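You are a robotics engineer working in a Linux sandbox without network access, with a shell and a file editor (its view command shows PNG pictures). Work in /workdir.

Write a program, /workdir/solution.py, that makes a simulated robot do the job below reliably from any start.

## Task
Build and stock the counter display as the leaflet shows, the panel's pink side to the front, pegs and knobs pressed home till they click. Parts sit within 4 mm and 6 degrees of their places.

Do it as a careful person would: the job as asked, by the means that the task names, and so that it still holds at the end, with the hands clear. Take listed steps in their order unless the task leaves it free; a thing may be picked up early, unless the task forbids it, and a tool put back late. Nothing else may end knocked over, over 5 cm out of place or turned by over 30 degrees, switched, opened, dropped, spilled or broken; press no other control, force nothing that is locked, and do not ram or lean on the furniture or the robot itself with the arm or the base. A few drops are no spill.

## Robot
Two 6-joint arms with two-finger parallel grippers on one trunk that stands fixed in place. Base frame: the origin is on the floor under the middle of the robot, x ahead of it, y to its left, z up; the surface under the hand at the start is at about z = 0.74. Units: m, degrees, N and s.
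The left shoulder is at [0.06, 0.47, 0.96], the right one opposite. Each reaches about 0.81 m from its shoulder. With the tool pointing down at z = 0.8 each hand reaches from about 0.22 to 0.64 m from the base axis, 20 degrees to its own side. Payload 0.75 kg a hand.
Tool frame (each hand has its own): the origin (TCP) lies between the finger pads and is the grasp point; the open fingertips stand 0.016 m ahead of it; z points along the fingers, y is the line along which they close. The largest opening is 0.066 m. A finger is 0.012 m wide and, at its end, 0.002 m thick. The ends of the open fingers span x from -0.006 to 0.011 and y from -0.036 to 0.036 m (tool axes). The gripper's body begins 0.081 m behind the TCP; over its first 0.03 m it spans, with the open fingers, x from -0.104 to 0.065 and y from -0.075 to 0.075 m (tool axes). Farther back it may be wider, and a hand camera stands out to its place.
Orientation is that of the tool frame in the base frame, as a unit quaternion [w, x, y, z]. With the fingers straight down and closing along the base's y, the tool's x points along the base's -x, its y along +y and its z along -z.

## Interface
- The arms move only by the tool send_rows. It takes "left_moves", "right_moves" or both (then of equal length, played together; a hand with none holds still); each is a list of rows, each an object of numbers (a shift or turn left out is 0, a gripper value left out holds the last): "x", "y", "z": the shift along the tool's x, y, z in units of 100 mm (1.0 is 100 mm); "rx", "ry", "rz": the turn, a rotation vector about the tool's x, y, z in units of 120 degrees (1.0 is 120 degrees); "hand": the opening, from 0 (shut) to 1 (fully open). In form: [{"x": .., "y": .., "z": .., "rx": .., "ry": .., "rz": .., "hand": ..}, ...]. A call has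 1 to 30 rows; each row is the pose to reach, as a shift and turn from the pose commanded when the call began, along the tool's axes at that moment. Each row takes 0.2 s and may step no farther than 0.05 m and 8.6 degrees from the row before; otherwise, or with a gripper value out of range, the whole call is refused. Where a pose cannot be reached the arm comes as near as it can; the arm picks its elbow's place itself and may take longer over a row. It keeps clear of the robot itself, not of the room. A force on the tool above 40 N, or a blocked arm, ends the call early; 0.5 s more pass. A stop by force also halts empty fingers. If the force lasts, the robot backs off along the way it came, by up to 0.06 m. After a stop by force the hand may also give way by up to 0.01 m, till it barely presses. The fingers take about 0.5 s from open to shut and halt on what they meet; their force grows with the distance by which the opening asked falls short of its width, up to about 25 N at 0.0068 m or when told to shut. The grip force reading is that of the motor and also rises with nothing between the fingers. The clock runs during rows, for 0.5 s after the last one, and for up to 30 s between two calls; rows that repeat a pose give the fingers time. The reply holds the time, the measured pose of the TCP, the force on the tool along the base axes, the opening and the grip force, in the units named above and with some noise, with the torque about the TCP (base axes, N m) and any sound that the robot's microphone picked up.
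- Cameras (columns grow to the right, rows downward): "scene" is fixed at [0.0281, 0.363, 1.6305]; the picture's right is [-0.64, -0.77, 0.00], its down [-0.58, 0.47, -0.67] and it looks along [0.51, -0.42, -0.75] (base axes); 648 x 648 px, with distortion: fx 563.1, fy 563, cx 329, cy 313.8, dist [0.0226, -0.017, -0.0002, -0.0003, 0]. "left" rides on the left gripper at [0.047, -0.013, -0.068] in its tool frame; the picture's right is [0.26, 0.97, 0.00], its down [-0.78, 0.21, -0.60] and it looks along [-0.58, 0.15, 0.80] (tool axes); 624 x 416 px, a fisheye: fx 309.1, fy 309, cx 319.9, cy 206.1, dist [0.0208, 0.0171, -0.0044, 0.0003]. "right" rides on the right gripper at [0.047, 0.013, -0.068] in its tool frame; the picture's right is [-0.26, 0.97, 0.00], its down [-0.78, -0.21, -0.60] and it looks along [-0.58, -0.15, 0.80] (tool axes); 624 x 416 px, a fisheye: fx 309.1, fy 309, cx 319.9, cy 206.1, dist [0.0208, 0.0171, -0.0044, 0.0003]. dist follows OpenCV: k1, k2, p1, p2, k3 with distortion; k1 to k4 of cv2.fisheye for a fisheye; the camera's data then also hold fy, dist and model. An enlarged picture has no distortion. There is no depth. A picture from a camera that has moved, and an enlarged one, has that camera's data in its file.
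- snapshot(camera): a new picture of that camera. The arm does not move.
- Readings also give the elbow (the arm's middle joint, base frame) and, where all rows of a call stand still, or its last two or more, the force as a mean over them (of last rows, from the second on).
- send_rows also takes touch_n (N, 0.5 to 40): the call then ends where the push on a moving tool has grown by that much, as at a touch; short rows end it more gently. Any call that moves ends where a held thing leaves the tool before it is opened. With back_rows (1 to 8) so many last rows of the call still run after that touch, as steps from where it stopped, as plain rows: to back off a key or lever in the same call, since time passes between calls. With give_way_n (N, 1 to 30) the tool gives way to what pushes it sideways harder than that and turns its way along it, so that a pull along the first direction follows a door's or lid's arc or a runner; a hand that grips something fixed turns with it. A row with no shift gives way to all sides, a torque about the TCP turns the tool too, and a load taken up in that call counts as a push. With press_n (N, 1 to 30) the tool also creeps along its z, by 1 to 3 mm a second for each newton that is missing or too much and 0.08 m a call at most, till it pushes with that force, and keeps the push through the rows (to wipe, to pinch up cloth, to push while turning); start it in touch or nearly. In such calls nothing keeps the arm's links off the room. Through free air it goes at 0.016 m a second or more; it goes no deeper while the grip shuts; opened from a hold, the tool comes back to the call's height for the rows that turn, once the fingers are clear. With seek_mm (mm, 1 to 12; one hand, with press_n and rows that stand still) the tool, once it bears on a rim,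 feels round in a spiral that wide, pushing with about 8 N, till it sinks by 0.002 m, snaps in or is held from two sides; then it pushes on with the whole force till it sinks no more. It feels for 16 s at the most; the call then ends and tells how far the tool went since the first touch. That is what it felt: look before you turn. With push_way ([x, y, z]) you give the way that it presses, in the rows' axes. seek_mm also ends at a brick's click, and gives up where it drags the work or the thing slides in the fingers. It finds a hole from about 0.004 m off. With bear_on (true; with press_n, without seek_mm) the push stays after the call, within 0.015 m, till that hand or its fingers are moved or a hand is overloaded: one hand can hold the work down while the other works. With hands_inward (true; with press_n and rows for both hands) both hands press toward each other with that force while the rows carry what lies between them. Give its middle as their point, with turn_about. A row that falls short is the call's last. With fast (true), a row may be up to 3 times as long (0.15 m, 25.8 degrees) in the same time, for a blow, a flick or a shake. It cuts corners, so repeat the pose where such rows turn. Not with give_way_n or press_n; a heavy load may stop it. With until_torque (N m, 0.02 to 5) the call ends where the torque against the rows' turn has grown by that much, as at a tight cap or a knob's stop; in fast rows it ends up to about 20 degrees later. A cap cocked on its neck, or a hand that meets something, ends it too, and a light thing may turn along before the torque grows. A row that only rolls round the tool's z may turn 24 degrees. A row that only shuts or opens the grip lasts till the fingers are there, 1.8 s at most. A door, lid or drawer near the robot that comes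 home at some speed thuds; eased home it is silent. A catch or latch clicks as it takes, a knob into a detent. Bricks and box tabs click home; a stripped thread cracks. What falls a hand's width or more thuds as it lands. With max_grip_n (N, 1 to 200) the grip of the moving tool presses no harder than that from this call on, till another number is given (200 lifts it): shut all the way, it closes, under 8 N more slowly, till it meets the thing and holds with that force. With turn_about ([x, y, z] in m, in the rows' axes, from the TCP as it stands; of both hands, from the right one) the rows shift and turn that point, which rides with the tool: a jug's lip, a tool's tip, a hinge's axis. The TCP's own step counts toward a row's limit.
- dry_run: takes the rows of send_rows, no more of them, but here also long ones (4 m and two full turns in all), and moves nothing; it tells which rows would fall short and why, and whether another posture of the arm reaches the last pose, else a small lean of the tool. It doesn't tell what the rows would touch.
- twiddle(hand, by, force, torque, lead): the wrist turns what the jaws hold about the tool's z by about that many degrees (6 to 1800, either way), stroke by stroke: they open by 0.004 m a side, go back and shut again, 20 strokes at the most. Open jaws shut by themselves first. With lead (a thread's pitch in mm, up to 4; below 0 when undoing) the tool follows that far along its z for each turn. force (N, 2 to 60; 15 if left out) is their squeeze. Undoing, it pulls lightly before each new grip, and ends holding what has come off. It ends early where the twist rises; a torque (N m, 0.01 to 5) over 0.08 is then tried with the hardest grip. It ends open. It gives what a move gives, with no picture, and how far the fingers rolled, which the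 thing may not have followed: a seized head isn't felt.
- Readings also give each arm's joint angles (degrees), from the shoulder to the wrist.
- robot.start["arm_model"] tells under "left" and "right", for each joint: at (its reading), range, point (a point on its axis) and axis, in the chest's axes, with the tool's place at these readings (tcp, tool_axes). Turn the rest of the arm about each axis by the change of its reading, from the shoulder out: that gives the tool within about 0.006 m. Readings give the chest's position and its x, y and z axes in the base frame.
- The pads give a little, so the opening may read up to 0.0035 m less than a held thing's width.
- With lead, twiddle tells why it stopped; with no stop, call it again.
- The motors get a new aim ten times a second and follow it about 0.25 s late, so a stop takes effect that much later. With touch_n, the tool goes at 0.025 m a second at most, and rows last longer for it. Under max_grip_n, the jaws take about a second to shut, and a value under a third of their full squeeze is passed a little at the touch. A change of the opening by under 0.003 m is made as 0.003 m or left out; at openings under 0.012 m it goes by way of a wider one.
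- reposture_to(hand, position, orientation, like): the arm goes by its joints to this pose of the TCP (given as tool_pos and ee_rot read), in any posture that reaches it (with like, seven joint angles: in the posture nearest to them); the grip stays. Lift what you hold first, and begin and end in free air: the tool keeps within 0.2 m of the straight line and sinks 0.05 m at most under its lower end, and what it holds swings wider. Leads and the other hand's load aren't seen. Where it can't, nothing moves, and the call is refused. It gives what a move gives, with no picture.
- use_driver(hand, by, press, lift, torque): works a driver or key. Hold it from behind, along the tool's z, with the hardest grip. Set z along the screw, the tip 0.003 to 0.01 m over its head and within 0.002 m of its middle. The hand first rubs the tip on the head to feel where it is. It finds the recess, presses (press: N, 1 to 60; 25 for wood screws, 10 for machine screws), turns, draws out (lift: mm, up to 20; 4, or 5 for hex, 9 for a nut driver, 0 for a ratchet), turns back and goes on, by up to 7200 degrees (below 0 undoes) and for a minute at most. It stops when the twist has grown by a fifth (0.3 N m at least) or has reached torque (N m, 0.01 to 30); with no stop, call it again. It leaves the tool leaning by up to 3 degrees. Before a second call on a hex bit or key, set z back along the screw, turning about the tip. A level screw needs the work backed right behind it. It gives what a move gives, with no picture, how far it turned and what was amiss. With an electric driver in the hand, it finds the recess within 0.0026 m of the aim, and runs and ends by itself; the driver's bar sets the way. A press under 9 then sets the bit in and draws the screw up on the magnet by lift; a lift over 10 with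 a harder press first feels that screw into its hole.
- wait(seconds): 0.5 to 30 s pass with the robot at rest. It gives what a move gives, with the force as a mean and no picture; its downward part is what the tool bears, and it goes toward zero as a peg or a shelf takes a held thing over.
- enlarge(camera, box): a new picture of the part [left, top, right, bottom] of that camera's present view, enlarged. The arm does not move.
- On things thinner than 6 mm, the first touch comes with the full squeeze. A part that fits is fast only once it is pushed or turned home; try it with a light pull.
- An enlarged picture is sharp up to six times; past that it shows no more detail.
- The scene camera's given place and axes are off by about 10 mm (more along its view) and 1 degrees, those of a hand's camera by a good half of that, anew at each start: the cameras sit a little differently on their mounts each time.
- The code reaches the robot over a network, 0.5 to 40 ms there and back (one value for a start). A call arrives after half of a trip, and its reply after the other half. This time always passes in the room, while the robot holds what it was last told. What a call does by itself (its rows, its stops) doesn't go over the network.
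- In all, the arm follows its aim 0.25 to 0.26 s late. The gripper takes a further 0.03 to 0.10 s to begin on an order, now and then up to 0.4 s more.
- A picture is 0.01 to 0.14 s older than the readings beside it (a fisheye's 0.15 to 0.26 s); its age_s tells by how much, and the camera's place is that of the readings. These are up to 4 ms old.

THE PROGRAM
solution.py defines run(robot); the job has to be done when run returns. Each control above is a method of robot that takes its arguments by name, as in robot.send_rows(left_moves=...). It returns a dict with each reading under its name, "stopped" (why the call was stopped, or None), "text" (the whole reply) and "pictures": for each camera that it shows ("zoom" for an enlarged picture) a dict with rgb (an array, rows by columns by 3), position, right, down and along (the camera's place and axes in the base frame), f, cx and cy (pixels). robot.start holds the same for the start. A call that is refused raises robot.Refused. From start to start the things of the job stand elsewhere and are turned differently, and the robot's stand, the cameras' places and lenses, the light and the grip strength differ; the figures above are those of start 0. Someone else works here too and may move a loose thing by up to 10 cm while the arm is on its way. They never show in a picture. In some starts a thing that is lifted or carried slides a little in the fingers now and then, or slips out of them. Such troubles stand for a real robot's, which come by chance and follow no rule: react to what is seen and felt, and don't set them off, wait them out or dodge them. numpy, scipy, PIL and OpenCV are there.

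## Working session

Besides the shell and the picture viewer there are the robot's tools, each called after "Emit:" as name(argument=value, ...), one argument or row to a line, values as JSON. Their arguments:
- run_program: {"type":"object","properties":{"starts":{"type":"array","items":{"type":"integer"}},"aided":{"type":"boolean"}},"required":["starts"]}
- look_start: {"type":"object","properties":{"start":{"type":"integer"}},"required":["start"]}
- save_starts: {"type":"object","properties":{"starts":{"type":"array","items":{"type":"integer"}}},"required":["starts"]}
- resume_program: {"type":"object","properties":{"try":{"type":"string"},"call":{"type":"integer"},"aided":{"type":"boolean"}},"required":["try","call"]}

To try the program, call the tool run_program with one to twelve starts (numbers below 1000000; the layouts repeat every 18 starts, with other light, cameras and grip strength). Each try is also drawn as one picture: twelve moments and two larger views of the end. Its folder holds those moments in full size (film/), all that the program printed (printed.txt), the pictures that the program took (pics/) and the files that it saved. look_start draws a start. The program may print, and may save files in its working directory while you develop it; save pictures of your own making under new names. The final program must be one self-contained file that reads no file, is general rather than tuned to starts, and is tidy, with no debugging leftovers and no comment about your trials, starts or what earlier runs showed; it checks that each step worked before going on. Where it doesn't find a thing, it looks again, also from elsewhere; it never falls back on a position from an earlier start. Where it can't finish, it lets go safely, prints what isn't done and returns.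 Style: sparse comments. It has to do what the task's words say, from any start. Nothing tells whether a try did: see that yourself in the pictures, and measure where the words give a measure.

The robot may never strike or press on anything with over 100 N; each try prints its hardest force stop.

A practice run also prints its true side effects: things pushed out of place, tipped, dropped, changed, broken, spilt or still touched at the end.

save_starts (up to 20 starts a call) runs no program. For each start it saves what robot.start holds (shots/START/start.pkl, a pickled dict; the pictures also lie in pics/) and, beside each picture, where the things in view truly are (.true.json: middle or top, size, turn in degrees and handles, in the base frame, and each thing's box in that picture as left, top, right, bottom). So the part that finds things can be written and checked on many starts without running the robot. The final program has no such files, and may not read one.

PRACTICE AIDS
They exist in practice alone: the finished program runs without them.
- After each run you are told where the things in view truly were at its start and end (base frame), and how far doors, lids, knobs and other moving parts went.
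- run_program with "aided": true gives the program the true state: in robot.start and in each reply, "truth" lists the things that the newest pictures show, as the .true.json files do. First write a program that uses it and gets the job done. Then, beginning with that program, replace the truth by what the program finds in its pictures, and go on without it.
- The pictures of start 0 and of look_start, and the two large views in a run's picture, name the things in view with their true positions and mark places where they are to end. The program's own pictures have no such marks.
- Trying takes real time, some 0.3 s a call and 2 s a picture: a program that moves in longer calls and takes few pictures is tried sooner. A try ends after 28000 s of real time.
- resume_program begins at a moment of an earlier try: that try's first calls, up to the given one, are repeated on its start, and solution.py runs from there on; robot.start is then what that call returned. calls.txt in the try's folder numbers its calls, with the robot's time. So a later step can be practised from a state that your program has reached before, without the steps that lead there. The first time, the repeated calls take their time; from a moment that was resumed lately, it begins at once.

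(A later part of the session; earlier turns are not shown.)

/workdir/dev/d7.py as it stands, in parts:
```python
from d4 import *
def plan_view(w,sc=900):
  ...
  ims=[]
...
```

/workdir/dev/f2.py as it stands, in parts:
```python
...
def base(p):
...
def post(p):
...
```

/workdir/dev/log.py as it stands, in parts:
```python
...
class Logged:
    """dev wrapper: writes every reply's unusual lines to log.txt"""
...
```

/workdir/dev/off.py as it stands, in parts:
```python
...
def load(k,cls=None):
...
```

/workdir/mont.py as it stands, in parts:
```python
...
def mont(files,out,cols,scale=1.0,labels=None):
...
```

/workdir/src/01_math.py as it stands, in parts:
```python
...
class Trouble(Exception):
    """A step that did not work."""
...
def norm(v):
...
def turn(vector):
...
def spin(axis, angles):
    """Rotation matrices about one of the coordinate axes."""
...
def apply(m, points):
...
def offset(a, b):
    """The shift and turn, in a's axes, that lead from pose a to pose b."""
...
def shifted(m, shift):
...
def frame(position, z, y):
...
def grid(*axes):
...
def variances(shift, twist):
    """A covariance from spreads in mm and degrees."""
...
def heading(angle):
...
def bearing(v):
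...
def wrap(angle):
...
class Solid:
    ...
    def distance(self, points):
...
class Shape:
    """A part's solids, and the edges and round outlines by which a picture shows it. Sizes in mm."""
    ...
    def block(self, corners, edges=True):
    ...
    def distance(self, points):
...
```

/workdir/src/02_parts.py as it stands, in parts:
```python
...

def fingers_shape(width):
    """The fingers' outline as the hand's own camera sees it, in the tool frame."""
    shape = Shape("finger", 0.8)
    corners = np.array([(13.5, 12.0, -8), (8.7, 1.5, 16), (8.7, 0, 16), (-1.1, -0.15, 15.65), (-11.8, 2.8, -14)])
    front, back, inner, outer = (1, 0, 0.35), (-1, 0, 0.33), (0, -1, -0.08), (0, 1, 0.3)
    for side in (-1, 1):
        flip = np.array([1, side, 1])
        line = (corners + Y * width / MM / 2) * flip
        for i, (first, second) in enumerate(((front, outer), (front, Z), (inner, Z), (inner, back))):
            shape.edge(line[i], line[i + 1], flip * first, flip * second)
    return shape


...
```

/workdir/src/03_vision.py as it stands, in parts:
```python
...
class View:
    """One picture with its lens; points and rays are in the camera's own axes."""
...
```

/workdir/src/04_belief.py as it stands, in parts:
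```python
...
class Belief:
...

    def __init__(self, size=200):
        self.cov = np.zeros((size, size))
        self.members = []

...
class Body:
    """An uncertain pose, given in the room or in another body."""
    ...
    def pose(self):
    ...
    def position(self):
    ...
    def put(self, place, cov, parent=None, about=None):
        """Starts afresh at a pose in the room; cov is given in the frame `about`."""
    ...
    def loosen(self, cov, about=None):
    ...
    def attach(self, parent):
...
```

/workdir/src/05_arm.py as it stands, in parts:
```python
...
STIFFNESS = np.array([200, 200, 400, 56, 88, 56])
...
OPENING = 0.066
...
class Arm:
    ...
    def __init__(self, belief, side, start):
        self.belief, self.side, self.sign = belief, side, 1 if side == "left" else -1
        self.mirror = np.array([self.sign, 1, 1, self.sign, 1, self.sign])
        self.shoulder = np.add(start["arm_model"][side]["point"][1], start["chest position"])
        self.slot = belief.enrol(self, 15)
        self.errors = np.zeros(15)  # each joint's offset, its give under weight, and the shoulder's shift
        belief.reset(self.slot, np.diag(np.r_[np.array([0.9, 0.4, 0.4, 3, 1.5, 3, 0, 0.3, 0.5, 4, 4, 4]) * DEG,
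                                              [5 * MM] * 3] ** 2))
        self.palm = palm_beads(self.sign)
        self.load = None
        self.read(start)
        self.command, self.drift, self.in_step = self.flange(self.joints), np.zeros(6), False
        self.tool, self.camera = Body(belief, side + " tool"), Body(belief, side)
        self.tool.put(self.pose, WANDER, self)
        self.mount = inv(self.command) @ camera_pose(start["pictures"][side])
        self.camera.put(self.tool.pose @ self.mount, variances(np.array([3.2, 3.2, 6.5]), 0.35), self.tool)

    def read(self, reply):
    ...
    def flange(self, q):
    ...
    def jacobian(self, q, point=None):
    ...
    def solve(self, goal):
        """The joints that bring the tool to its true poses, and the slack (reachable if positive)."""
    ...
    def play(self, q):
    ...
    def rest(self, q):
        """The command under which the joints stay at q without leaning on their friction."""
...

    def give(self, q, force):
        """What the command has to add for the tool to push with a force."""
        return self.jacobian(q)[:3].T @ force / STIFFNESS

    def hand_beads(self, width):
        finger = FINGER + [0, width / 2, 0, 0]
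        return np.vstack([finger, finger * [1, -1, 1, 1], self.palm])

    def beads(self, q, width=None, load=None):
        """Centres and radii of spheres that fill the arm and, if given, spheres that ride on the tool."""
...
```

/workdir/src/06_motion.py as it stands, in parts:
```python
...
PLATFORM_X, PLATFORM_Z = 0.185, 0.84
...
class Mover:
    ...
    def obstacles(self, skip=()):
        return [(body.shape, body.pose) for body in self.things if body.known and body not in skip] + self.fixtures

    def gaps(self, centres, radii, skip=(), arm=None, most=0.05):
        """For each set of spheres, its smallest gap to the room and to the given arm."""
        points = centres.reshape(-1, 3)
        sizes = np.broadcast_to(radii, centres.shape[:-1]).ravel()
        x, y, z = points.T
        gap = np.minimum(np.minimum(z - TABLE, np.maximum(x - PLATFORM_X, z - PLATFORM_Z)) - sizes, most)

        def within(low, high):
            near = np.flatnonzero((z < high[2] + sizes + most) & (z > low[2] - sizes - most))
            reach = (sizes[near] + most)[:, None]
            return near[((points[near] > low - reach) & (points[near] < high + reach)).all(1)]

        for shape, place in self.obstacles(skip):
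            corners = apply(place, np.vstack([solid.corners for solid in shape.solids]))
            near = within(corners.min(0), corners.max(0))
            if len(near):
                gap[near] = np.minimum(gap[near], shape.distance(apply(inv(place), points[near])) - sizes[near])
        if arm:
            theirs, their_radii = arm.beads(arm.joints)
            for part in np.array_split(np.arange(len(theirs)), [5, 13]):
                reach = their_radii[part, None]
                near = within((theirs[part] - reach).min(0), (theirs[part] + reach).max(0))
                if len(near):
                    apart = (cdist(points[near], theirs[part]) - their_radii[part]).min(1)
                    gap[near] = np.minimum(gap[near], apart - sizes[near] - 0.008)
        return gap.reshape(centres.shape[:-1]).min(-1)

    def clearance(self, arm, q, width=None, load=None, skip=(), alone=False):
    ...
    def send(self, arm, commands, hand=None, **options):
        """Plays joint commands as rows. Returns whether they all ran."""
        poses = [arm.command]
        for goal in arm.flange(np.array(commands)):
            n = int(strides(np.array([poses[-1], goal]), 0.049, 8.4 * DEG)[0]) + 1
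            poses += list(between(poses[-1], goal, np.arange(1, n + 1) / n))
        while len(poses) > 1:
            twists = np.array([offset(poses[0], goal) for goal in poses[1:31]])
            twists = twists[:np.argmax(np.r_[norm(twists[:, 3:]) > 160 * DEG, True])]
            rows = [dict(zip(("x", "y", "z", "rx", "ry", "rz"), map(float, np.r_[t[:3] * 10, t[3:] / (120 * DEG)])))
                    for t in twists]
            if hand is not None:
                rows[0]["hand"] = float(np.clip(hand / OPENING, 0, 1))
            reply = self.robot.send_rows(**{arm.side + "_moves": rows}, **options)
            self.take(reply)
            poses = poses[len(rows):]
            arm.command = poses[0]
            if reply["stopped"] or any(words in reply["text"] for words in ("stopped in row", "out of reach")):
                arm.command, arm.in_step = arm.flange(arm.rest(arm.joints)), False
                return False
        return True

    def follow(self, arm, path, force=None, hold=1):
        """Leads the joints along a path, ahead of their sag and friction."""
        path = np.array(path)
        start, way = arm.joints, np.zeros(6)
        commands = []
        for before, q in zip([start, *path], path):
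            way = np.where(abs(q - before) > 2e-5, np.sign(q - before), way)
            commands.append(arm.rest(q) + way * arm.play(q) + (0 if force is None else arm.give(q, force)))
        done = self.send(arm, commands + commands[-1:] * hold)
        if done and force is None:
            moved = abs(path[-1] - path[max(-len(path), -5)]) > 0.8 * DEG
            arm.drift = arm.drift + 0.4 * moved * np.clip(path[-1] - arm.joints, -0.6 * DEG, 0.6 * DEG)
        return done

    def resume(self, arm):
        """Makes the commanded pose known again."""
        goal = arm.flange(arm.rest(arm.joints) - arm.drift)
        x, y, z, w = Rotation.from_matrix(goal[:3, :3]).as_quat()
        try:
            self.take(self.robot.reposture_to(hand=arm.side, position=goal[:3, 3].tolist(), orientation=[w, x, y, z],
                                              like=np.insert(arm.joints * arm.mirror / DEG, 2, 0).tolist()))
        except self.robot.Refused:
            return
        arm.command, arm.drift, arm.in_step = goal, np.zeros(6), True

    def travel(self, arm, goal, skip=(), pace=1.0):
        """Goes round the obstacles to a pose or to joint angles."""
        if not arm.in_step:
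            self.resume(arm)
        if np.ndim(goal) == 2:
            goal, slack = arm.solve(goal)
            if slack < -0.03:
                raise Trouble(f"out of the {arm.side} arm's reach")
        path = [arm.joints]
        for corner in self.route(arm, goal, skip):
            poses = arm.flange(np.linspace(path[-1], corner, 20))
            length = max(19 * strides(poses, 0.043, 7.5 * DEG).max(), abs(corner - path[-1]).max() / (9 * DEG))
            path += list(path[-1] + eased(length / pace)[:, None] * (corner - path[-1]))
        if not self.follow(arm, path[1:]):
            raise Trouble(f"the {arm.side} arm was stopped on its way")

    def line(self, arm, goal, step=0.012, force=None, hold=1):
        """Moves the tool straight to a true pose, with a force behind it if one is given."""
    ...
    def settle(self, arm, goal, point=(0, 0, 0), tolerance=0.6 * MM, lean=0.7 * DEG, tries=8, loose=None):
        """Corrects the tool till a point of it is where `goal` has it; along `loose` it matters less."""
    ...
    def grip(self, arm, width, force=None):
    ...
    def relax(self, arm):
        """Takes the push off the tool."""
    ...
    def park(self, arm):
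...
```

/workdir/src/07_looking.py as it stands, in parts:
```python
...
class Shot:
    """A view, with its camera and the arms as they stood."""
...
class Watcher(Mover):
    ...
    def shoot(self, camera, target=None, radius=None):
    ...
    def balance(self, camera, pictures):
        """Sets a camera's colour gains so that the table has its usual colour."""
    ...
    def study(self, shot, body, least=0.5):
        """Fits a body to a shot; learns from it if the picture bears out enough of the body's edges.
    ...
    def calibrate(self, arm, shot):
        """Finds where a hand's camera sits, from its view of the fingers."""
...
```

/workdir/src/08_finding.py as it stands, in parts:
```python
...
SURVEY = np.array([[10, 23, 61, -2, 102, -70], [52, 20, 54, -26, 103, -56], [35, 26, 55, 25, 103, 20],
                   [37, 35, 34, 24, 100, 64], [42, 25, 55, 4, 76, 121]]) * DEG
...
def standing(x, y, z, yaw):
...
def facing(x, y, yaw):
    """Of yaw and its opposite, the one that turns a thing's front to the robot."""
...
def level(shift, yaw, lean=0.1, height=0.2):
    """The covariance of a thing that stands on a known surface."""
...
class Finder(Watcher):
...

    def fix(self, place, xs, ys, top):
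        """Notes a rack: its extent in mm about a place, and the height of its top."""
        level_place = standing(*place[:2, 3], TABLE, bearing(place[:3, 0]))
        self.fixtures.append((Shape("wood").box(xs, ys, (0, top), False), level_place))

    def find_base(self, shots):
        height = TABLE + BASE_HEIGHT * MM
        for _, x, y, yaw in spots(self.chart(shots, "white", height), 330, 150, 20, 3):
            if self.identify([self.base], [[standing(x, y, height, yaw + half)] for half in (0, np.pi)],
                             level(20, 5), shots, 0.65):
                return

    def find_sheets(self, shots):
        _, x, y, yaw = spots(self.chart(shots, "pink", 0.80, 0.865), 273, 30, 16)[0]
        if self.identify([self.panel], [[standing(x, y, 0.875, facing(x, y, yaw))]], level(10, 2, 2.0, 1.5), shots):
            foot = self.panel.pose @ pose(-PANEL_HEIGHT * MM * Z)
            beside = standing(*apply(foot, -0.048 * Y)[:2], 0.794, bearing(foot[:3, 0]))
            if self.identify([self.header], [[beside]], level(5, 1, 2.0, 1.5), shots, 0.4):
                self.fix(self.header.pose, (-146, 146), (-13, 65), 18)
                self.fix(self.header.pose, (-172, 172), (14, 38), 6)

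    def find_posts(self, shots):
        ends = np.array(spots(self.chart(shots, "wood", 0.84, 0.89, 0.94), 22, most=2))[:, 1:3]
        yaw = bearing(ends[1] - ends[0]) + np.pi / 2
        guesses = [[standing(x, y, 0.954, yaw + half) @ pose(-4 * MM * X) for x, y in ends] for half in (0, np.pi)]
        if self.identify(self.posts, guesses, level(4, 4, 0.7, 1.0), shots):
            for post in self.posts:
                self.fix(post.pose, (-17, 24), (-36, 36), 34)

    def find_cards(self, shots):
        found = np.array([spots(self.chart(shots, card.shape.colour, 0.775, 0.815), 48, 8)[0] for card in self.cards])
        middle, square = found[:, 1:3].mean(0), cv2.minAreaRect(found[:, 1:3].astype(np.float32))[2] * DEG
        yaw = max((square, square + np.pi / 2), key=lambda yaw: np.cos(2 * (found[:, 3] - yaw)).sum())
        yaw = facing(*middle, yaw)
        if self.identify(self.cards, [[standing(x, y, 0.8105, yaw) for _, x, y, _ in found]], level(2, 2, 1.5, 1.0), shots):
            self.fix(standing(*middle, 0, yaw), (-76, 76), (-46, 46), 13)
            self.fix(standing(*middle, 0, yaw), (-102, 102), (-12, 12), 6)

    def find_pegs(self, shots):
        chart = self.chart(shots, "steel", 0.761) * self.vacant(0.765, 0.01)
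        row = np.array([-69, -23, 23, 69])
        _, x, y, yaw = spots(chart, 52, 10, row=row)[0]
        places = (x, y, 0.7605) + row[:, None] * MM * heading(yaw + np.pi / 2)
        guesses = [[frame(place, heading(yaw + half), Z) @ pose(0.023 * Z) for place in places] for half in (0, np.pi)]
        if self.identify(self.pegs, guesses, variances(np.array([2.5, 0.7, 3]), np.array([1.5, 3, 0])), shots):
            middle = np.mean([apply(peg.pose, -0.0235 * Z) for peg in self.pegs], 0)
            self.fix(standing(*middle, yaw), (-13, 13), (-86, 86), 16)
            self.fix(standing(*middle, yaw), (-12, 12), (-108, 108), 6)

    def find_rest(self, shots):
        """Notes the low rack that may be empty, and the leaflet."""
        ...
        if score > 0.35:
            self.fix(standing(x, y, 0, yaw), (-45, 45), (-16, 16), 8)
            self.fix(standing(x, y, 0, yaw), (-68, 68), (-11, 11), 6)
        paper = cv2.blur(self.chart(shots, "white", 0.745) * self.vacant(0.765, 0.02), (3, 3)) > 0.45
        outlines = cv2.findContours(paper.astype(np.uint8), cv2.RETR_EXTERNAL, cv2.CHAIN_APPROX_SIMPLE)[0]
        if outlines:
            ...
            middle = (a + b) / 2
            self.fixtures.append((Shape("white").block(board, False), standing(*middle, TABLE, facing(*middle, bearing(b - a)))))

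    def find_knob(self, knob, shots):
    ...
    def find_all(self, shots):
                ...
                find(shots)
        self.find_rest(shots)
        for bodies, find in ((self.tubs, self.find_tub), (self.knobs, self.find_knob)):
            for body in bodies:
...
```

View /workdir/v/a.png

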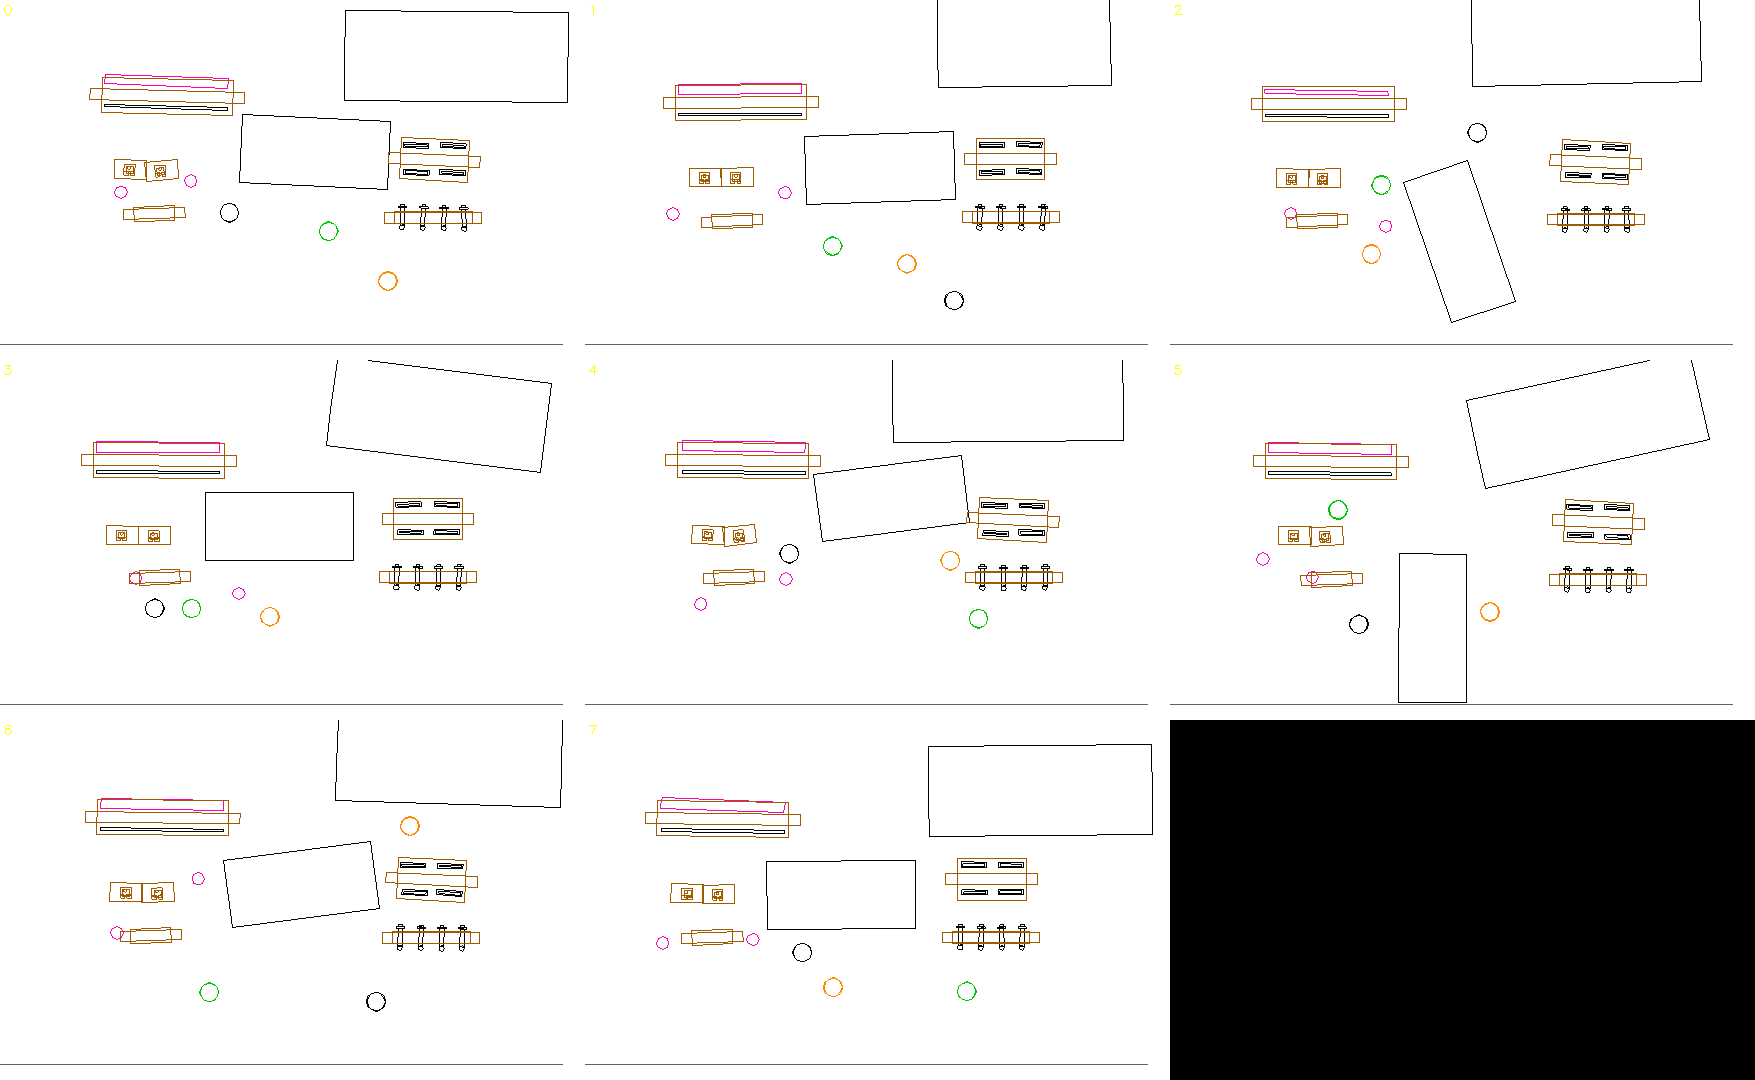

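```bash
cd /workdir; python3 - <<'EOF'
p='src/04_belief.py';s=open(p).read();s=s.replace("size=200","size=216");open(p,'w').write(s)
p='src/06_motion.py';s=open(p).read()
s=s.replace("return [(body.shape, body.pose) for body in self.things if body.known and body not in skip] + self.fixtures",
 "return [(body.shape, body.pose) for body in self.things + self.fixtures if body.known and body not in skip]")
s=s.replace('''    def follow(self, arm, path, force=None, hold=1):''','''    def follow(self, arm, path, force=None, hold=1, hand=None):''')
s=s.replace("done = self.send(arm, commands + commands[-1:] * hold)","done = self.send(arm, commands + commands[-1:] * hold, hand)")
s=s.replace('''    def travel(self, arm, goal, skip=(), pace=1.0):
        """Goes round the obstacles to a pose or to joint angles."""
        if not arm.in_step:
            self.resume(arm)
''','''    def travel(self, arm, goal, skip=(), pace=1.0, hand=None):
        """Goes round the obstacles to a pose or to joint angles."""
        if arm.calls > 15:
            self.resume(arm)
''')
s=s.replace("        if not self.follow(arm, path[1:]):","        if not self.follow(arm, path[1:], hand=hand):")
s=s.replace("arm.command, arm.in_step = arm.flange(arm.rest(arm.joints)), False","arm.command, arm.calls = arm.flange(arm.rest(arm.joints)), np.inf")
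s=s.replace("            arm.command = poses[0]\n","            arm.command, arm.calls = poses[0], arm.calls + 1\n")
s=s.replace("arm.command, arm.drift, arm.in_step = goal, np.zeros(6), True","arm.command, arm.drift, arm.calls = goal, np.zeros(6), 0")
open(p,'w').write(s)
p='src/05_arm.py';s=open(p).read()
s=s.replace("        self.command, self.drift, self.in_step = self.flange(self.joints), np.zeros(6), False\n","        self.command, self.drift = self.flange(self.joints), np.zeros(6)\n        self.calls = np.inf  # since the commanded pose was last known for sure\n")
open(p,'w').write(s)

p='src/08_finding.py';s=open(p).read()
old=s[s.index("    def fix("):s.index("    def find_base")]
new='''    def fix(self, name, shape, place, beside):
        """Notes a fixture, whose place is as well known as that of a part beside it."""
        body = Body(self.belief, name, shape)
        body.put(standing(*place[:2, 3], TABLE, bearing(place[:3, 0])), np.zeros((6, 6)), beside)
        body.attach(None)
        self.fixtures.append(body)

'''
s=s.replace(old,new)
s=s.replace('''                self.fix(self.header.pose, (-146, 146), (-13, 65), 18)
                self.fix(self.header.pose, (-172, 172), (14, 38), 6)
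''','''                self.fix("rack", rack_shape(146, 39, 18), self.header.pose @ pose(0.026 * Y), self.header)
''')
s=s.replace('''            for post in self.posts:
                self.fix(post.pose, (-17, 24), (-36, 36), 34)
''','''            self.fix("rack", rack_shape(56, 21, 34), standing(*ends.mean(0), 0, yaw + np.pi / 2), self.posts[0])
''')
s=s.replace('''            self.fix(standing(*middle, 0, yaw), (-76, 76), (-46, 46), 13)
            self.fix(standing(*middle, 0, yaw), (-102, 102), (-12, 12), 6)
''','''            self.fix("rack", rack_shape(76, 46, 13), standing(*middle, 0, yaw), self.cards[0])
''')
s=s.replace('''            middle = np.mean([apply(peg.pose, -0.0235 * Z) for peg in self.pegs], 0)
            self.fix(standing(*middle, yaw), (-13, 13), (-86, 86), 16)
            self.fix(standing(*middle, yaw), (-12, 12), (-108, 108), 6)
''','''            self.fix("rack", rack_shape(84, 13, 16), standing(x, y, 0, yaw + np.pi / 2), self.pegs[0])
''')
s=s.replace('''            self.fix(standing(x, y, 0, yaw), (-45, 45), (-16, 16), 8)
            self.fix(standing(x, y, 0, yaw), (-68, 68), (-11, 11), 6)
''','''            self.fix("rack", rack_shape(45, 16, 8), standing(x, y, 0, yaw), self.base)
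''')
s=s.replace('''            self.fixtures.append((Shape("white").block(board, False), standing(*middle, TABLE, facing(*middle, bearing(b - a)))))
''','''            self.fix("leaflet", Shape("white").block(board, False),
                     standing(*middle, 0, facing(*middle, bearing(b - a))), self.base)
''')
open(p,'w').write(s)
p='src/02_parts.py';s=open(p).read()
s=s.replace('''def fingers_shape(''','''def rack_shape(half_length, half_width, height):
    """A block that is screwed down by a tab at each end."""
    shape = Shape("wood").box((-half_length, half_length), (-half_width, half_width), (0, height), False)
    return shape.box((-half_length - 24, half_length + 24), (-11, 11), (0, 6), False)


def fingers_shape(''')
open(p,'w').write(s)

p='src/08_finding.py';s=open(p).read()
s+='''
    def survey(self):
        """Looks over the whole table with both hands, and again from other places for what is missing."""
        shots = []
        for attempt in range(3):
            pictures = []
            for arm in self.arms:
                self.park(self.other(arm))
                for joints in SURVEY:
                    joints = (joints + attempt * RNG.uniform(-1, 1, 6) * [0.12, 0, 0, 0.15, 0, 0.3]) * arm.mirror
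                    self.travel(arm, joints - (0, 0.05 * attempt, 0, 0, 0, 0), hand=OPENING)
                    pictures.append((arm, self.picture(arm.camera), Shot(None, arm.camera, self.arms)))
                self.balance(arm.camera, [picture for owner, picture, _ in pictures if owner is arm])
            self.park(self.right)
            for arm, picture, shot in pictures:
                shot.view, arm.width = View(picture, self.gains[arm.side]), shot.stance[arm is self.right][1]
                self.calibrate(arm, shot)
                shots.append(shot)
            self.find_all(shots)
            if all(body.known for body in self.things):
                return
        raise Trouble("not found: " + ", ".join(body.name for body in self.things if not body.known))
'''
s=s.replace("        self.find_rest(shots)\n","        if len(self.fixtures) == 4:\n            self.find_rest(shots)\n")
open(p,'w').write(s)
EOF
cat > src/09_handling.py <<'EOF'

# ---------------------------------------------------------------- handling

TIP = np.array([0.0037, 0, 0.016])  # the middle between the fingertips, in the tool frame
STAND_OFF = 0.045


def pinches(points, closings, ways):
    """Tool poses with the fingertips at the points, closing along the given lines and pointing the given ways."""
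    poses = frame(points, ways, closings)
    return np.concatenate([poses, poses @ turn(np.pi * Z)]) @ pose(-TIP)


def leaning(azimuths, tilts):
    return heading(azimuths) * np.sin(tilts)[:, None] - Z * np.cos(tilts)[:, None]


def backed(poses, distance):
    return poses @ pose(-distance * Z)


class Lost(Trouble):
    """A part is not where it was thought to be."""


class Handler(Finder):
    """Takes parts up and sets them down."""

    def fitness(self, arm, stations, width, skip, bonus, most=150):
        """Rates sets of tool poses by their reach and room; -inf where any pose of a set is no good."""
        q, slack = arm.solve(stations)
        smooth = (abs(np.diff(q, axis=1)).max((1, 2), initial=0) < 1.2)
        score = np.where((slack.min(1) > 0.02) & smooth, bonus + 2 * np.minimum(slack.min(1), 0.3), -np.inf)
        rated = np.full(len(score), -np.inf)
        order = np.argsort(-score)[:np.isfinite(score).sum()]
        for some in np.array_split(order, np.arange(most, len(order), most))[:8]:
            if len(some):
                room = self.clearance(arm, q[some].reshape(-1, 6), width, None, skip, True).reshape(len(some), -1).min(1)
                rated[some] = np.where(room > 0.0015, score[some] - 0.004 / np.clip(room, 1e-4, 0.02), -np.inf)
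            if np.isfinite(rated).sum() > most / 3:
                break
        return rated

    def pick_stations(self, body, grasps, lift):
        tools = body.pose @ grasps
        return np.stack([backed(tools, STAND_OFF), backed(tools, STAND_OFF / 2), tools, shifted(tools, lift)], -3)

    def place_stations(self, tools, hover):
        return np.stack([shifted(tools, hover), tools, backed(tools, STAND_OFF / 2), backed(tools, STAND_OFF)], -3)

    def choose(self, arms, body, grasps, bonus, opening, lift, targets=None, hover=None):
        """The arm and grasp that suit both where a part is and one of the poses it may be given."""
        best = (-np.inf, None, None)
        for arm in arms:
            score = bonus
            if targets is not None:
                stations = self.place_stations(targets[:, None] @ grasps, hover)
                reached = arm.solve(self.pick_stations(body, grasps, lift))[1].min(1) > 0.02
                score = self.fitness(arm, stations.reshape(-1, *stations.shape[2:]), opening, [body],
                                     np.tile(np.where(reached, bonus, -np.inf), len(targets)), 400)
                score = score.reshape(len(targets), -1).max(0)
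            score = self.fitness(arm, self.pick_stations(body, grasps, lift), opening, [body], score)
            best = max(best, (score.max(), arm, grasps[score.argmax()]), key=lambda choice: choice[0])
        if best[1] is None:
            raise Trouble(f"no way to hold the {body.name}")
        return best[1:]

    def make_way(self, arm, goal):
        """Parks the other arm if it stands near where this one is going."""
        other = self.other(arm)
        mine, theirs = arm.beads(arm.solve(goal)[0])[0], other.beads(other.joints)[0]
        if cdist(mine, theirs).min() < 0.16:
            self.park(other)

    def sight(self, camera, body, point=(0, 0, 0), radius=None, others=(), least=0.5):
        """Looks at a point of a body. Returns whether the body is there."""
        target = apply(body.pose, point)
        shot = self.shoot(camera, None if radius is None else target, radius)
        found = self.study(shot, body, least)
        for other in others:
            self.study(shot, other, least)
        return found is not None and found[0] >= least

    def approach(self, arm, body, grasp, opening, doubt, radius=None, tolerance=1 * MM):
        """Brings the open fingers round a part, having looked at it from close by."""
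        self.make_way(arm, body.pose @ grasp)
        self.travel(arm, backed(body.pose @ grasp, STAND_OFF), hand=opening)
        body.loosen(doubt)
        if not self.sight(arm.camera, body, apply(grasp, TIP), radius):
            raise Lost(f"the {body.name} is not where it was")
        self.line(arm, backed(body.pose @ grasp, 0.022))
        self.settle(arm, backed(body.pose @ grasp, 0.022), TIP, 1.5 * tolerance, 1.5 * DEG, 3, arm.tool.pose[:3, 2])
        if not self.sight(arm.camera, body, apply(grasp, TIP), radius):
            raise Lost(f"the {body.name} is not where it was")
        self.line(arm, body.pose @ grasp, 0.008)
        self.settle(arm, body.pose @ grasp, TIP, tolerance, 1.0 * DEG, 5)

    def clasp(self, arm, body, grasp, thickness, play=2.0):
        """Shuts the fingers on a part, which then rides with the tool."""
        self.grip(arm, 0)
        if not thickness - 0.0042 < arm.width < thickness + 0.003 or arm.width < 0.0004:
            raise Trouble(f"the fingers missed the {body.name}")
        body.attach(arm.tool)
        body.local = shifted(body.local, -apply(body.local @ grasp, TIP)[1] * Y)
        body.loosen(variances(np.array([0.5, 0.3, 0.5]) * play, play), arm.tool.pose @ pose(TIP))
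        arm.load = body

    def release(self, arm, opening, doubt=variances(1.0, 1.0)):
        """Opens the fingers and draws them straight back."""
        body, arm.load = arm.load, None
        if body:
            body.attach(None)
            body.loosen(doubt)
        self.grip(arm, opening)
        self.line(arm, backed(arm.tool.pose, STAND_OFF))
EOF
```

```text
(no output)
```

```bash
cd /workdir; python3 - <<'EOF'
p='src/05_arm.py';s=open(p).read()
old=s[s.index("    def give("):s.index("    def hand_beads")]
new='''    def give(self, q, force):
        """What the command has to add for the tool to push with a force, and a torque if one follows it."""
        return self.jacobian(q)[:len(force)].T @ force / STIFFNESS

'''
s=s.replace(old,new);open(p,'w').write(s)
p='src/06_motion.py';s=open(p).read()
old=s[s.index("        for before, q in zip([start, *path], path):"):s.index("        done = self.send")]
new='''        forces = np.broadcast_to(np.zeros(3) if force is None else force, (len(path), np.shape(force)[-1] if np.ndim(force) else 3))
        for before, q, push in zip([start, *path], path, forces):
            way = np.where(abs(q - before) > 2e-5, np.sign(q - before), way)
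            commands.append(arm.rest(q) + way * arm.play(q) + arm.give(q, push))
'''
s=s.replace(old,new);open(p,'w').write(s)
p='src/09_handling.py';s=open(p).read()
s+='''
    def best_target(self, arm, targets, hover, opening, bonus=0.0):
        """Of the poses that the load may be given, the one that suits the arm best."""
        stations = self.place_stations(targets @ inv(arm.load.local), hover)
        score = self.fitness(arm, stations, opening, [arm.load], bonus)
        if np.isinf(score.max()):
            raise Trouble(f"no way to set the {arm.load.name} down")
        return targets[score.argmax()]

    def lift(self, arm, shift, step=0.012):
        if not self.line(arm, shifted(arm.tool.pose, shift), step) or arm.width < 0.0004:
            raise Trouble(f"the {arm.load.name} did not come up")

    def set_down(self, arm, target, opening):
        """Lowers the load to a pose on a surface and lets go."""
        goal = target @ inv(arm.load.local)
        self.make_way(arm, goal)
        self.travel(arm, shifted(goal, 0.04 * Z))
        self.line(arm, shifted(goal, 0.004 * Z))
        self.line(arm, shifted(goal, -0.001 * Z), 0.003, -1.5 * Z)
        self.release(arm, opening, level(1.5, 0, 0.3, 0.5) if arm.load in self.tubs else variances(2, 5))
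'''
open(p,'w').write(s)
EOF
cat > src/10_base.py <<'EOF'

# ---------------------------------------------------------------- bringing the base within reach

WORK = np.array([0.36, -0.01, -90 * DEG])  # where both arms reach all of the display
DRAG, DRAG_RADIUS = 13.0, 0.094  # the table's friction on the base, and its mean lever
PINCH_TORQUE = 0.65
LATTICE = np.array([0.015, 0.015, 7.5 * DEG])
TUB_OPENING, KNOB_OPENING = 0.056, 0.042


def round_grasps(depth, tilts):
    """Grasps across an upright round thing, and a bonus for the upright ones."""
    azimuth, tilt = grid(np.arange(0, 180, 12) * DEG, np.array(tilts) * DEG).T
    grasps = pinches(-depth * Z, heading(azimuth + np.pi / 2), leaning(azimuth, tilt))
    return grasps, np.tile(-0.8 * tilt ** 2, 2)


def base_handles():
    """Pinches on the walls round the wells: tool poses in the base's frame and the walls' thickness."""
    walls = [((u, WELL_V, -7.5), Y, 31) for u in (-37.5, 37.5)] + [((u, -68.5, -7.5), X, 13) for u in WELLS[::2]]
    grasps, widths = [], []
    for point, along, width in walls:
        for tilt in np.array([-36, -20, 0, 20, 36]) * DEG:
            grasps += list(pinches((np.array([point]) + along * 8 * np.sin(tilt)) * MM, np.cross(along, Z),
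                                   along * np.sin(tilt) - Z * np.cos(tilt)))
            widths += [width * MM] * 2
    return np.array(grasps), np.array(widths)


def base_pose(state):
    return pose(state * [1, 1, 0] + (TABLE + BASE_HEIGHT * MM) * Z, spin(2, state[..., 2]))


def drag_wrench(move, lever):
    """The force and the torque at a handle, `lever` away from the middle, for a move (x, y, yaw) of the base."""
    scale = DRAG / norm(move * [1, 1, DRAG_RADIUS])[..., None]
    force = scale * move * [1, 1, 0]
    return force, scale * move * [0, 0, DRAG_RADIUS ** 2] - np.cross(lever * [1, 1, 0], force)


class Dragger(Handler):
    """Clears the way, and slides and turns the base to where it can be built on."""

    def base_state(self):
        return np.r_[self.base.position[:2], bearing(self.base.pose[:3, 0])]

    def base_way(self):
        """The cheapest chain of strokes (arm, grasp, wall, states) that brings the base to its place."""
        start = self.base_state()
        cells = grid(np.arange(-26, 12), np.arange(-16, 17), np.arange(48))
        states = start + cells * LATTICE
        rim = np.array([(u, v, -30) for u, v in grid(np.linspace(-165, 165, 23), np.linspace(-75, 75, 11))
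                        if abs(u) == 165 or abs(v) == 75]) * MM
        flat = grid(MAP_X, MAP_Y, [TABLE + 0.004])[:, None]
        room = self.gaps(flat, 0.0, [self.base, *self.tubs, *self.knobs], floor=-1).reshape(len(MAP_X), -1).astype(np.float32)
        inside = (abs(states[:, :2] - (0.5, -0.05)) < (0.2, 0.16)).all(1) | (abs(cells[:, :2]) < 2).all(1)
        cells, states = cells[inside], states[inside]
        at = ((apply(base_pose(states), rim)[..., :2] - (MAP_X[0], MAP_Y[0])) / CELL).astype(np.float32)
        room = np.concatenate([cv2.remap(room, part[..., 1], part[..., 0], cv2.INTER_LINEAR).min(1)
                               for part in np.array_split(at, 4)])
        home = np.flatnonzero(~cells.any(1))[0]
        free = room > min(0.012, room[home] - 0.002)
        cells, states, room, home = cells[free], states[free], room[free], free[:home].sum()

        moves = np.array([m for m in grid(*[(-1, 0, 1)] * 3) if m.any()])
        index = np.full((60, 60, 48), len(cells))
        index[tuple(cells.T)] = np.arange(len(cells))
        after = np.array([index[tuple(((cells + m) % index.shape).T)] for m in moves])
        grasps, widths = base_handles()
        options, tolls = [], []
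        for arm, k in itertools.product(self.arms, range(len(grasps))):
            tools = base_pose(states) @ grasps[k]
            q, slack = arm.solve(tools)
            fits = (slack > 0.1) & (apply(tools, arm.palm[-8:, :3])[..., 0].min(1) > PLATFORM_X + 0.01)
            lever = tools[:, :3, 3] - base_pose(states)[:, :3, 3]
            torque = abs(drag_wrench(moves[:, None] * LATTICE, lever)[1][..., 2])
            steady = abs(np.vstack([q, q[:1]])[after] - q).max(-1) < 0.6
            toll = norm(moves * [1, 1, 0.8])[:, None] * (1 + 0.02 / np.clip(room, 0.003, 0.05) + torque + 3 * (1 + tools[:, 2, 2]))
            if fits.any():
                options.append((arm, grasps[k], widths[k]))
                tolls.append(np.where(fits & np.r_[fits, False][after] & steady & (torque < PINCH_TORQUE), toll, np.inf)
                             .astype(np.float32))
        tolls = np.array(tolls)
        away = norm(np.column_stack([states[:, :2] - WORK[:2], wrap(states[:, 2] - WORK[2])]) / LATTICE)
        left = np.tile(np.r_[np.where(away < 1.2, 6 * away, np.inf), np.inf].astype(np.float32), (len(options), 1))
        for _ in range(150):
            before = left.copy()
            for m in range(len(moves)):
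                np.minimum(left[:, :-1], tolls[:, m] + left[:, after[m]], out=left[:, :-1])
            np.minimum(left, left.min(0) + 18, out=left)
            if (before == left).all():
                break
        if np.isinf(left[:, home].min()):
            raise Trouble("no way to slide the base within reach")
        strokes, node = [], home
        while not strokes or left[:, node].min() < 6 * away[node] - 1e-3 or away[node] >= 1.2:
            k = left[:, node].argmin()
            way = [states[node]]
            while True:
                onward = tolls[k, :, node] + left[k, after[:, node]]
                if onward.min() > left[k, node] + 1e-3:
                    break
                way.append(way[-1] + moves[onward.argmin()] * LATTICE)
                node = after[onward.argmin(), node]
            strokes.append((*options[k], np.array(way)))
        last = strokes[-1][-1]
        goal = np.r_[WORK[:2], last[-1, 2] + wrap(WORK[2] - last[-1, 2])]
        strokes[-1] = (*strokes[-1][:-1], np.vstack([last[:max(1, len(last) - 1)], goal]))
        return strokes
EOF
python3 - <<'EOF'
p='/workdir/src/06_motion.py';s=open(p).read()
s=s.replace("def gaps(self, centres, radii, skip=(), arm=None, most=0.05):","def gaps(self, centres, radii, skip=(), arm=None, most=0.05, floor=TABLE):").replace("np.minimum(z - TABLE, np.maximum(x","np.minimum(z - floor, np.maximum(x")
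open(p,'w').write(s)
EOF
cat > dev/d8.py <<'EOF'
from d7 import *
def world(k,cls):
    w=pickle.load(open(f'/workdir/data/w_{k}.pkl','rb'));w.__class__=cls;return w
if __name__=='__main__':
  ims=[]
  for k in (0,1,4,6,9,11,14,16):
    w=world(k,Dragger);t0=time.time();im,P=plan_view(w,450)
    try: st=w.base_way()
    except Trouble as e: print(k,e);ims.append(im);continue
    print(k,round(time.time()-t0,1),[(a.side,np.round(apply(g,TIP)[:2]*1e3).tolist(),round(np.arccos(-g[2,2])/DEG),len(way)-1,round((way[-1,2]-way[0,2])/DEG)) for a,g,wd,way in st])
    for i,(a,g,wd,way) in enumerate(st):
        col=[(255,0,0),(0,160,0),(0,0,255),(200,200,0)][i%4]
        for s in way[1::2]: cv2.polylines(im,[P(apply(base_pose(s),np.array([[-165,-75,0],[165,-75,0],[165,75,0],[-165,75,0]])*MM))],True,col,1)
        cv2.polylines(im,[P((base_pose(way)@g)[:,:3,3])],False,col,3)
    ims.append(im)
  mont(ims,'/workdir/v/a.png',3,1)
  import resource;print(resource.getrusage(resource.RUSAGE_SELF).ru_maxrss/1e3)
EOF
cd dev; python3 d7.py; python3 d8.py
```

```text
0 4.2 [('right', [-38.0, -37.0], 20, 17, 3)]
1 2.8 [('right', [-38.0, -37.0], 20, 14, -2)]
4 2.8 [('right', [75.0, -68.0], 0, 14, -109)]
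6 2.8 [('right', [-38.0, -45.0], 36, 3, -23), ('right', [-75.0, -68.0], 0, 20, -150), ('right', [75.0, -68.0], 0, 1, -8)]
9 no way to slide the base within reach
11 2.6 [('right', [38.0, -40.0], 0, 22, 90)]
14 3.2 [('right', [-38.0, -37.0], 20, 15, -7)]
16 3.1 [('right', [38.0, -37.0], 20, 13, 0)]
467.356
```

View /workdir/v/a.png

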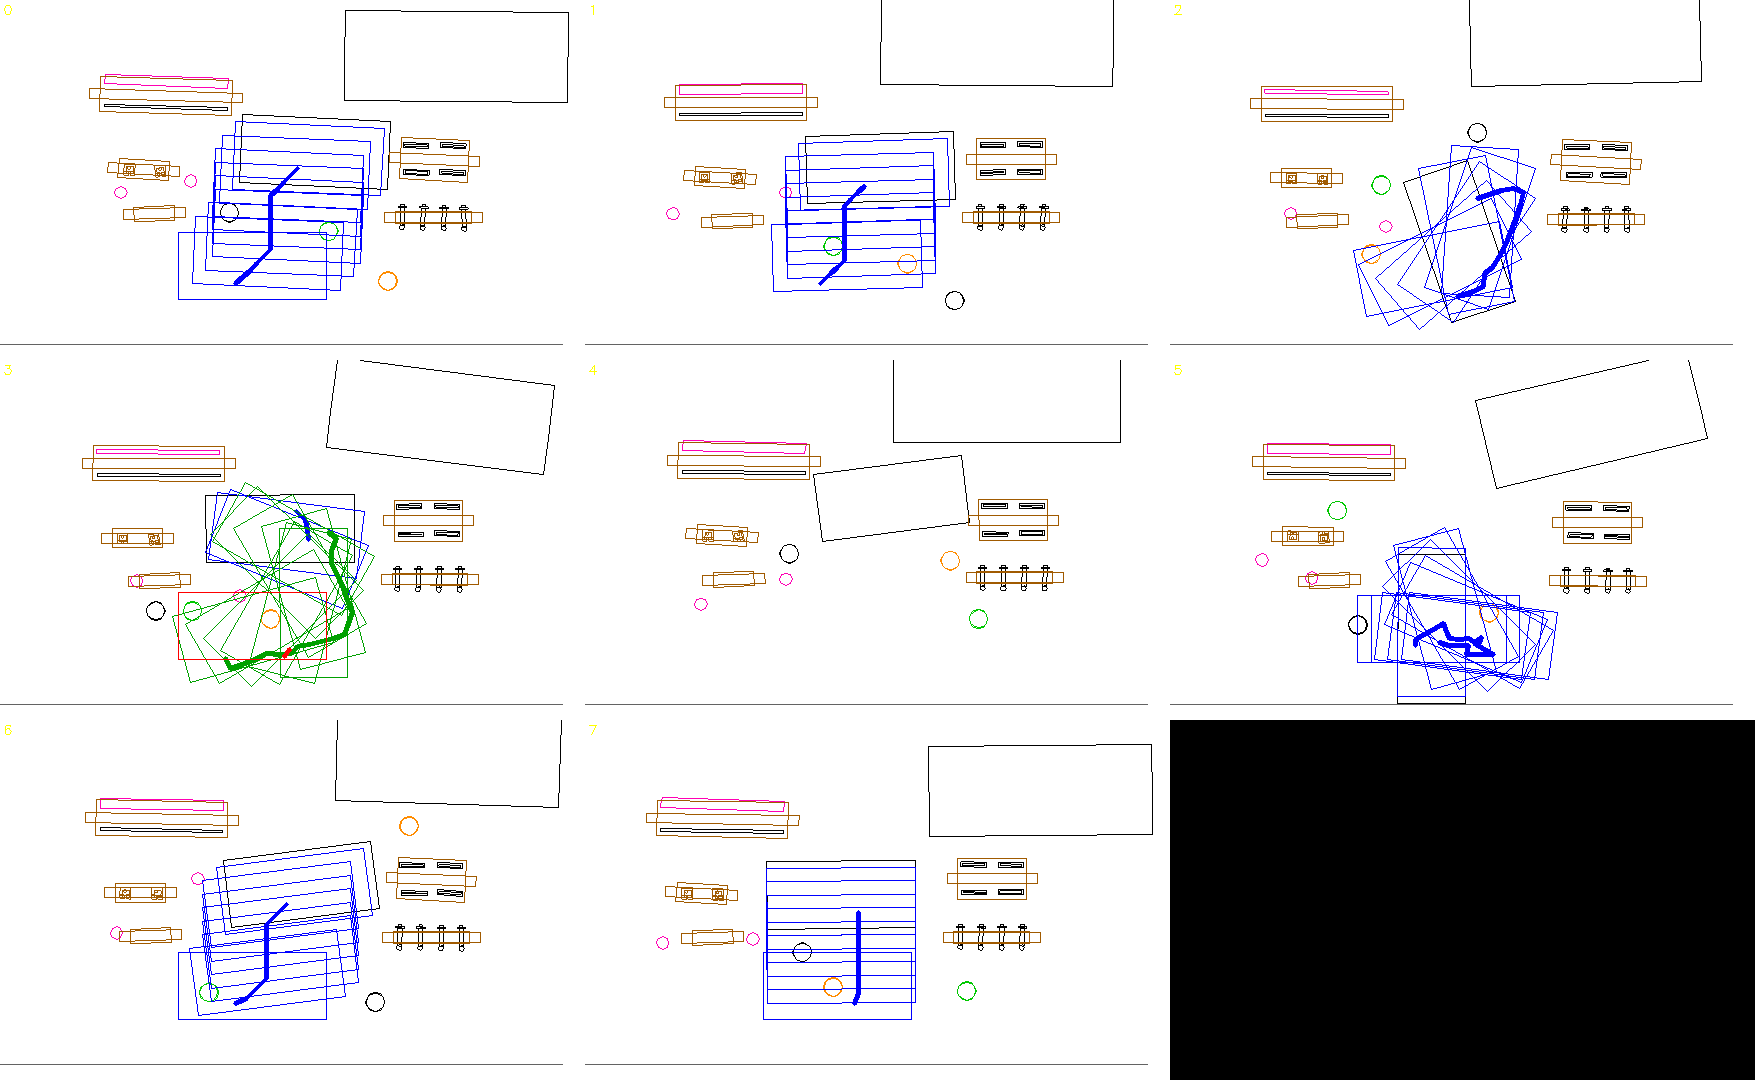

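```bash
cd /workdir; cat >> src/10_base.py <<'EOF'

    def take_round(self, body, targets, hover=0.04 * Z):
        """Picks up a tub or a knob so that it can be given one of the target poses."""
        tub = body in self.tubs
        opening = TUB_OPENING if tub else KNOB_OPENING
        grasps, bonus = round_grasps(0.018 if tub else 0.004, np.arange(-50, 51, 10))
        grasps = inv(body.pose) @ pose(body.position) @ grasps
        arm, grasp = self.choose(self.arms, body, grasps, bonus, opening, 0.045 * Z, targets, hover)
        self.approach(arm, body, grasp, opening, level(3, 0) if tub else variances(np.array([2, 2, 2]), 0), 0.04)
        self.clasp(arm, body, grasp, 0.041 if tub else 0.027)
        self.lift(arm, 0.045 * Z)
        return arm, opening

    def set_aside(self, body, swept):
        """Moves a loose part to a free place away from the base's way."""
        places = grid(np.arange(0.26, 0.47, 0.02), np.arange(-0.54, 0.39, 0.02), [TABLE + 0.004])
        places = places[(self.gaps(places[:, None], 0.0, [body], most=0.07, floor=-1) > 0.06) & (swept(places) > 0.07)]
        places = places[np.argsort(norm(places - body.position))[:60:5]]
        places[:, 2] = body.position[2]
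        targets = np.array([pose(place, spin(2, yaw) @ body.pose[:3, :3])
                            for place in places for yaw in np.arange(-60, 61, 30) * DEG])
        arm, opening = self.take_round(body, targets)
        way = norm(targets[:, :3, 3] - body.position)
        self.set_down(arm, self.best_target(arm, targets, 0.04 * Z, opening, -2 * way), opening)

    def stroke(self, arm, grasp, wall, states):
        """Pinches a wall of the base and leads the base through the states, as long as it follows."""
        self.approach(arm, self.base, grasp, wall + 0.016, level(2, 1))
        self.clasp(arm, self.base, grasp, wall + 0.002)
        arm.load = None
        states = np.vstack([self.base_state() * [1, 1, 0] + states[0] * [0, 0, 1], states[1:]])
        states[1:-1] = (states[:-2] + 2 * states[1:-1] + states[2:]) / 4
        fine = np.array([np.interp(np.arange(1, 2 * len(states) - 1) / 2, range(len(states)), column) for column in states.T]).T
        held = inv(base_pose(self.base_state())) @ arm.tool.pose
        self.base.attach(None)
        for leg in np.array_split(fine, int(np.ceil(len(fine) / 10))):
            tools = base_pose(leg) @ held
            moves = np.diff(np.vstack([states[0], leg]), axis=0)
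            wrench = np.hstack(drag_wrench(moves, tools[:, :3, 3] - base_pose(leg)[:, :3, 3])) - [0, 0, 1.5, 0, 0, 0]
            went = self.follow(arm, arm.solve(tools)[0], wrench)
            now = arm.tool.pose @ inv(held)
            self.base.put(standing(*now[:2, 3], TABLE + BASE_HEIGHT * MM, bearing(now[:3, 0])), level(4, 5, 0.3, 0.5))
            seen = self.sight(arm.camera, self.base)
            print("LEG", went, seen, (self.base_state() - leg[-1])[:2] / MM, wrap(self.base_state() - leg[-1])[2] / DEG, offset(tools[-1], arm.tool.pose) / np.repeat([MM, DEG], 3), offset(held, inv(self.base.pose) @ arm.tool.pose) / np.repeat([MM, DEG], 3), arm.width, arm.force)
            states[0] = leg[-1]
            if not went or not seen or abs(wrap(self.base_state() - leg[-1])[2]) > 10 * DEG or arm.width < 0.6 * wall:
                break
        self.relax(arm)
        self.release(arm, wall + 0.016)
        self.base.loosen(level(2, 1.5))
        self.sight(arm.camera, self.base)

    def bring_base(self):
        for _ in range(9):
            miss = self.base_state() - WORK
            if norm(miss[:2]) < 0.014 and abs(wrap(miss[2])) < 4 * DEG:
                return
            strokes = self.base_way()
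            places = base_pose(np.vstack([stroke[-1] for stroke in strokes]))

            def swept(points):
                return self.base.shape.distance(apply(inv(places), points)).min(0)

            for body in self.tubs + self.knobs:
                if swept(body.position[None] - 0.01 * Z)[0] < 0.05:
                    self.set_aside(body, swept)
            self.stroke(*strokes[0])
        raise Trouble("the base is not within reach")
EOF
cat > dev/harness.py <<'EOF'
from lib import *
import lib,os,traceback
from log import Logged
def layout_of(robot):
    return None
def checkpoint(job,name):
    r=job.robot;job.robot=None;lenses=job.lenses
    small={}
    for k,v in lenses.items():
        v.rgb=v.hsv=v.likeness=v.colour=None
    with open(name+'.pkl','wb') as f: pickle.dump((job,r.n+getattr(r,'before',0)),f)
    job.robot=r;print('CHECKPOINT',name,'call',r.n+getattr(r,'before',0))
def begin(robot,cls,resume=None):
    robot=Logged(robot);lib.print=robot.note
    if resume is None: return cls(robot)
    job,n=pickle.load(open(resume,'rb'));job.__class__=cls;job.robot=robot;robot.before=n;robot.n=0
    fresh={'base':base_shape,'panel':panel_shape,'header':header_shape,'post':post_shape,'peg':peg_shape,'knob':knob_shape}
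    for b in job.things:
        kind=b.name.split()[-1]
        b.shape=fresh[kind]() if kind in fresh else (card_shape if kind=='card' else tub_shape)(b.name.split()[0]);b.beads=b.shape.beads()
    return job
def where(job,bodies=None):
    print(' '.join('%s%s'%(b.name[:5],np.round(b.position,3).tolist()) for b in bodies or job.things).replace(', ',','))
EOF
cat > solution.py <<'EOF'
import sys; sys.path.insert(0,'/workdir/dev')
from harness import *
def run(robot):
    job=begin(robot,Dragger);t0=time.time()
    job.survey();checkpoint(job,'survey')
    job.bring_base();where(job,[job.base]+job.tubs+job.knobs);checkpoint(job,'base');print(time.time()-t0,time.process_time())
EOF
```

```text
(no output)
```

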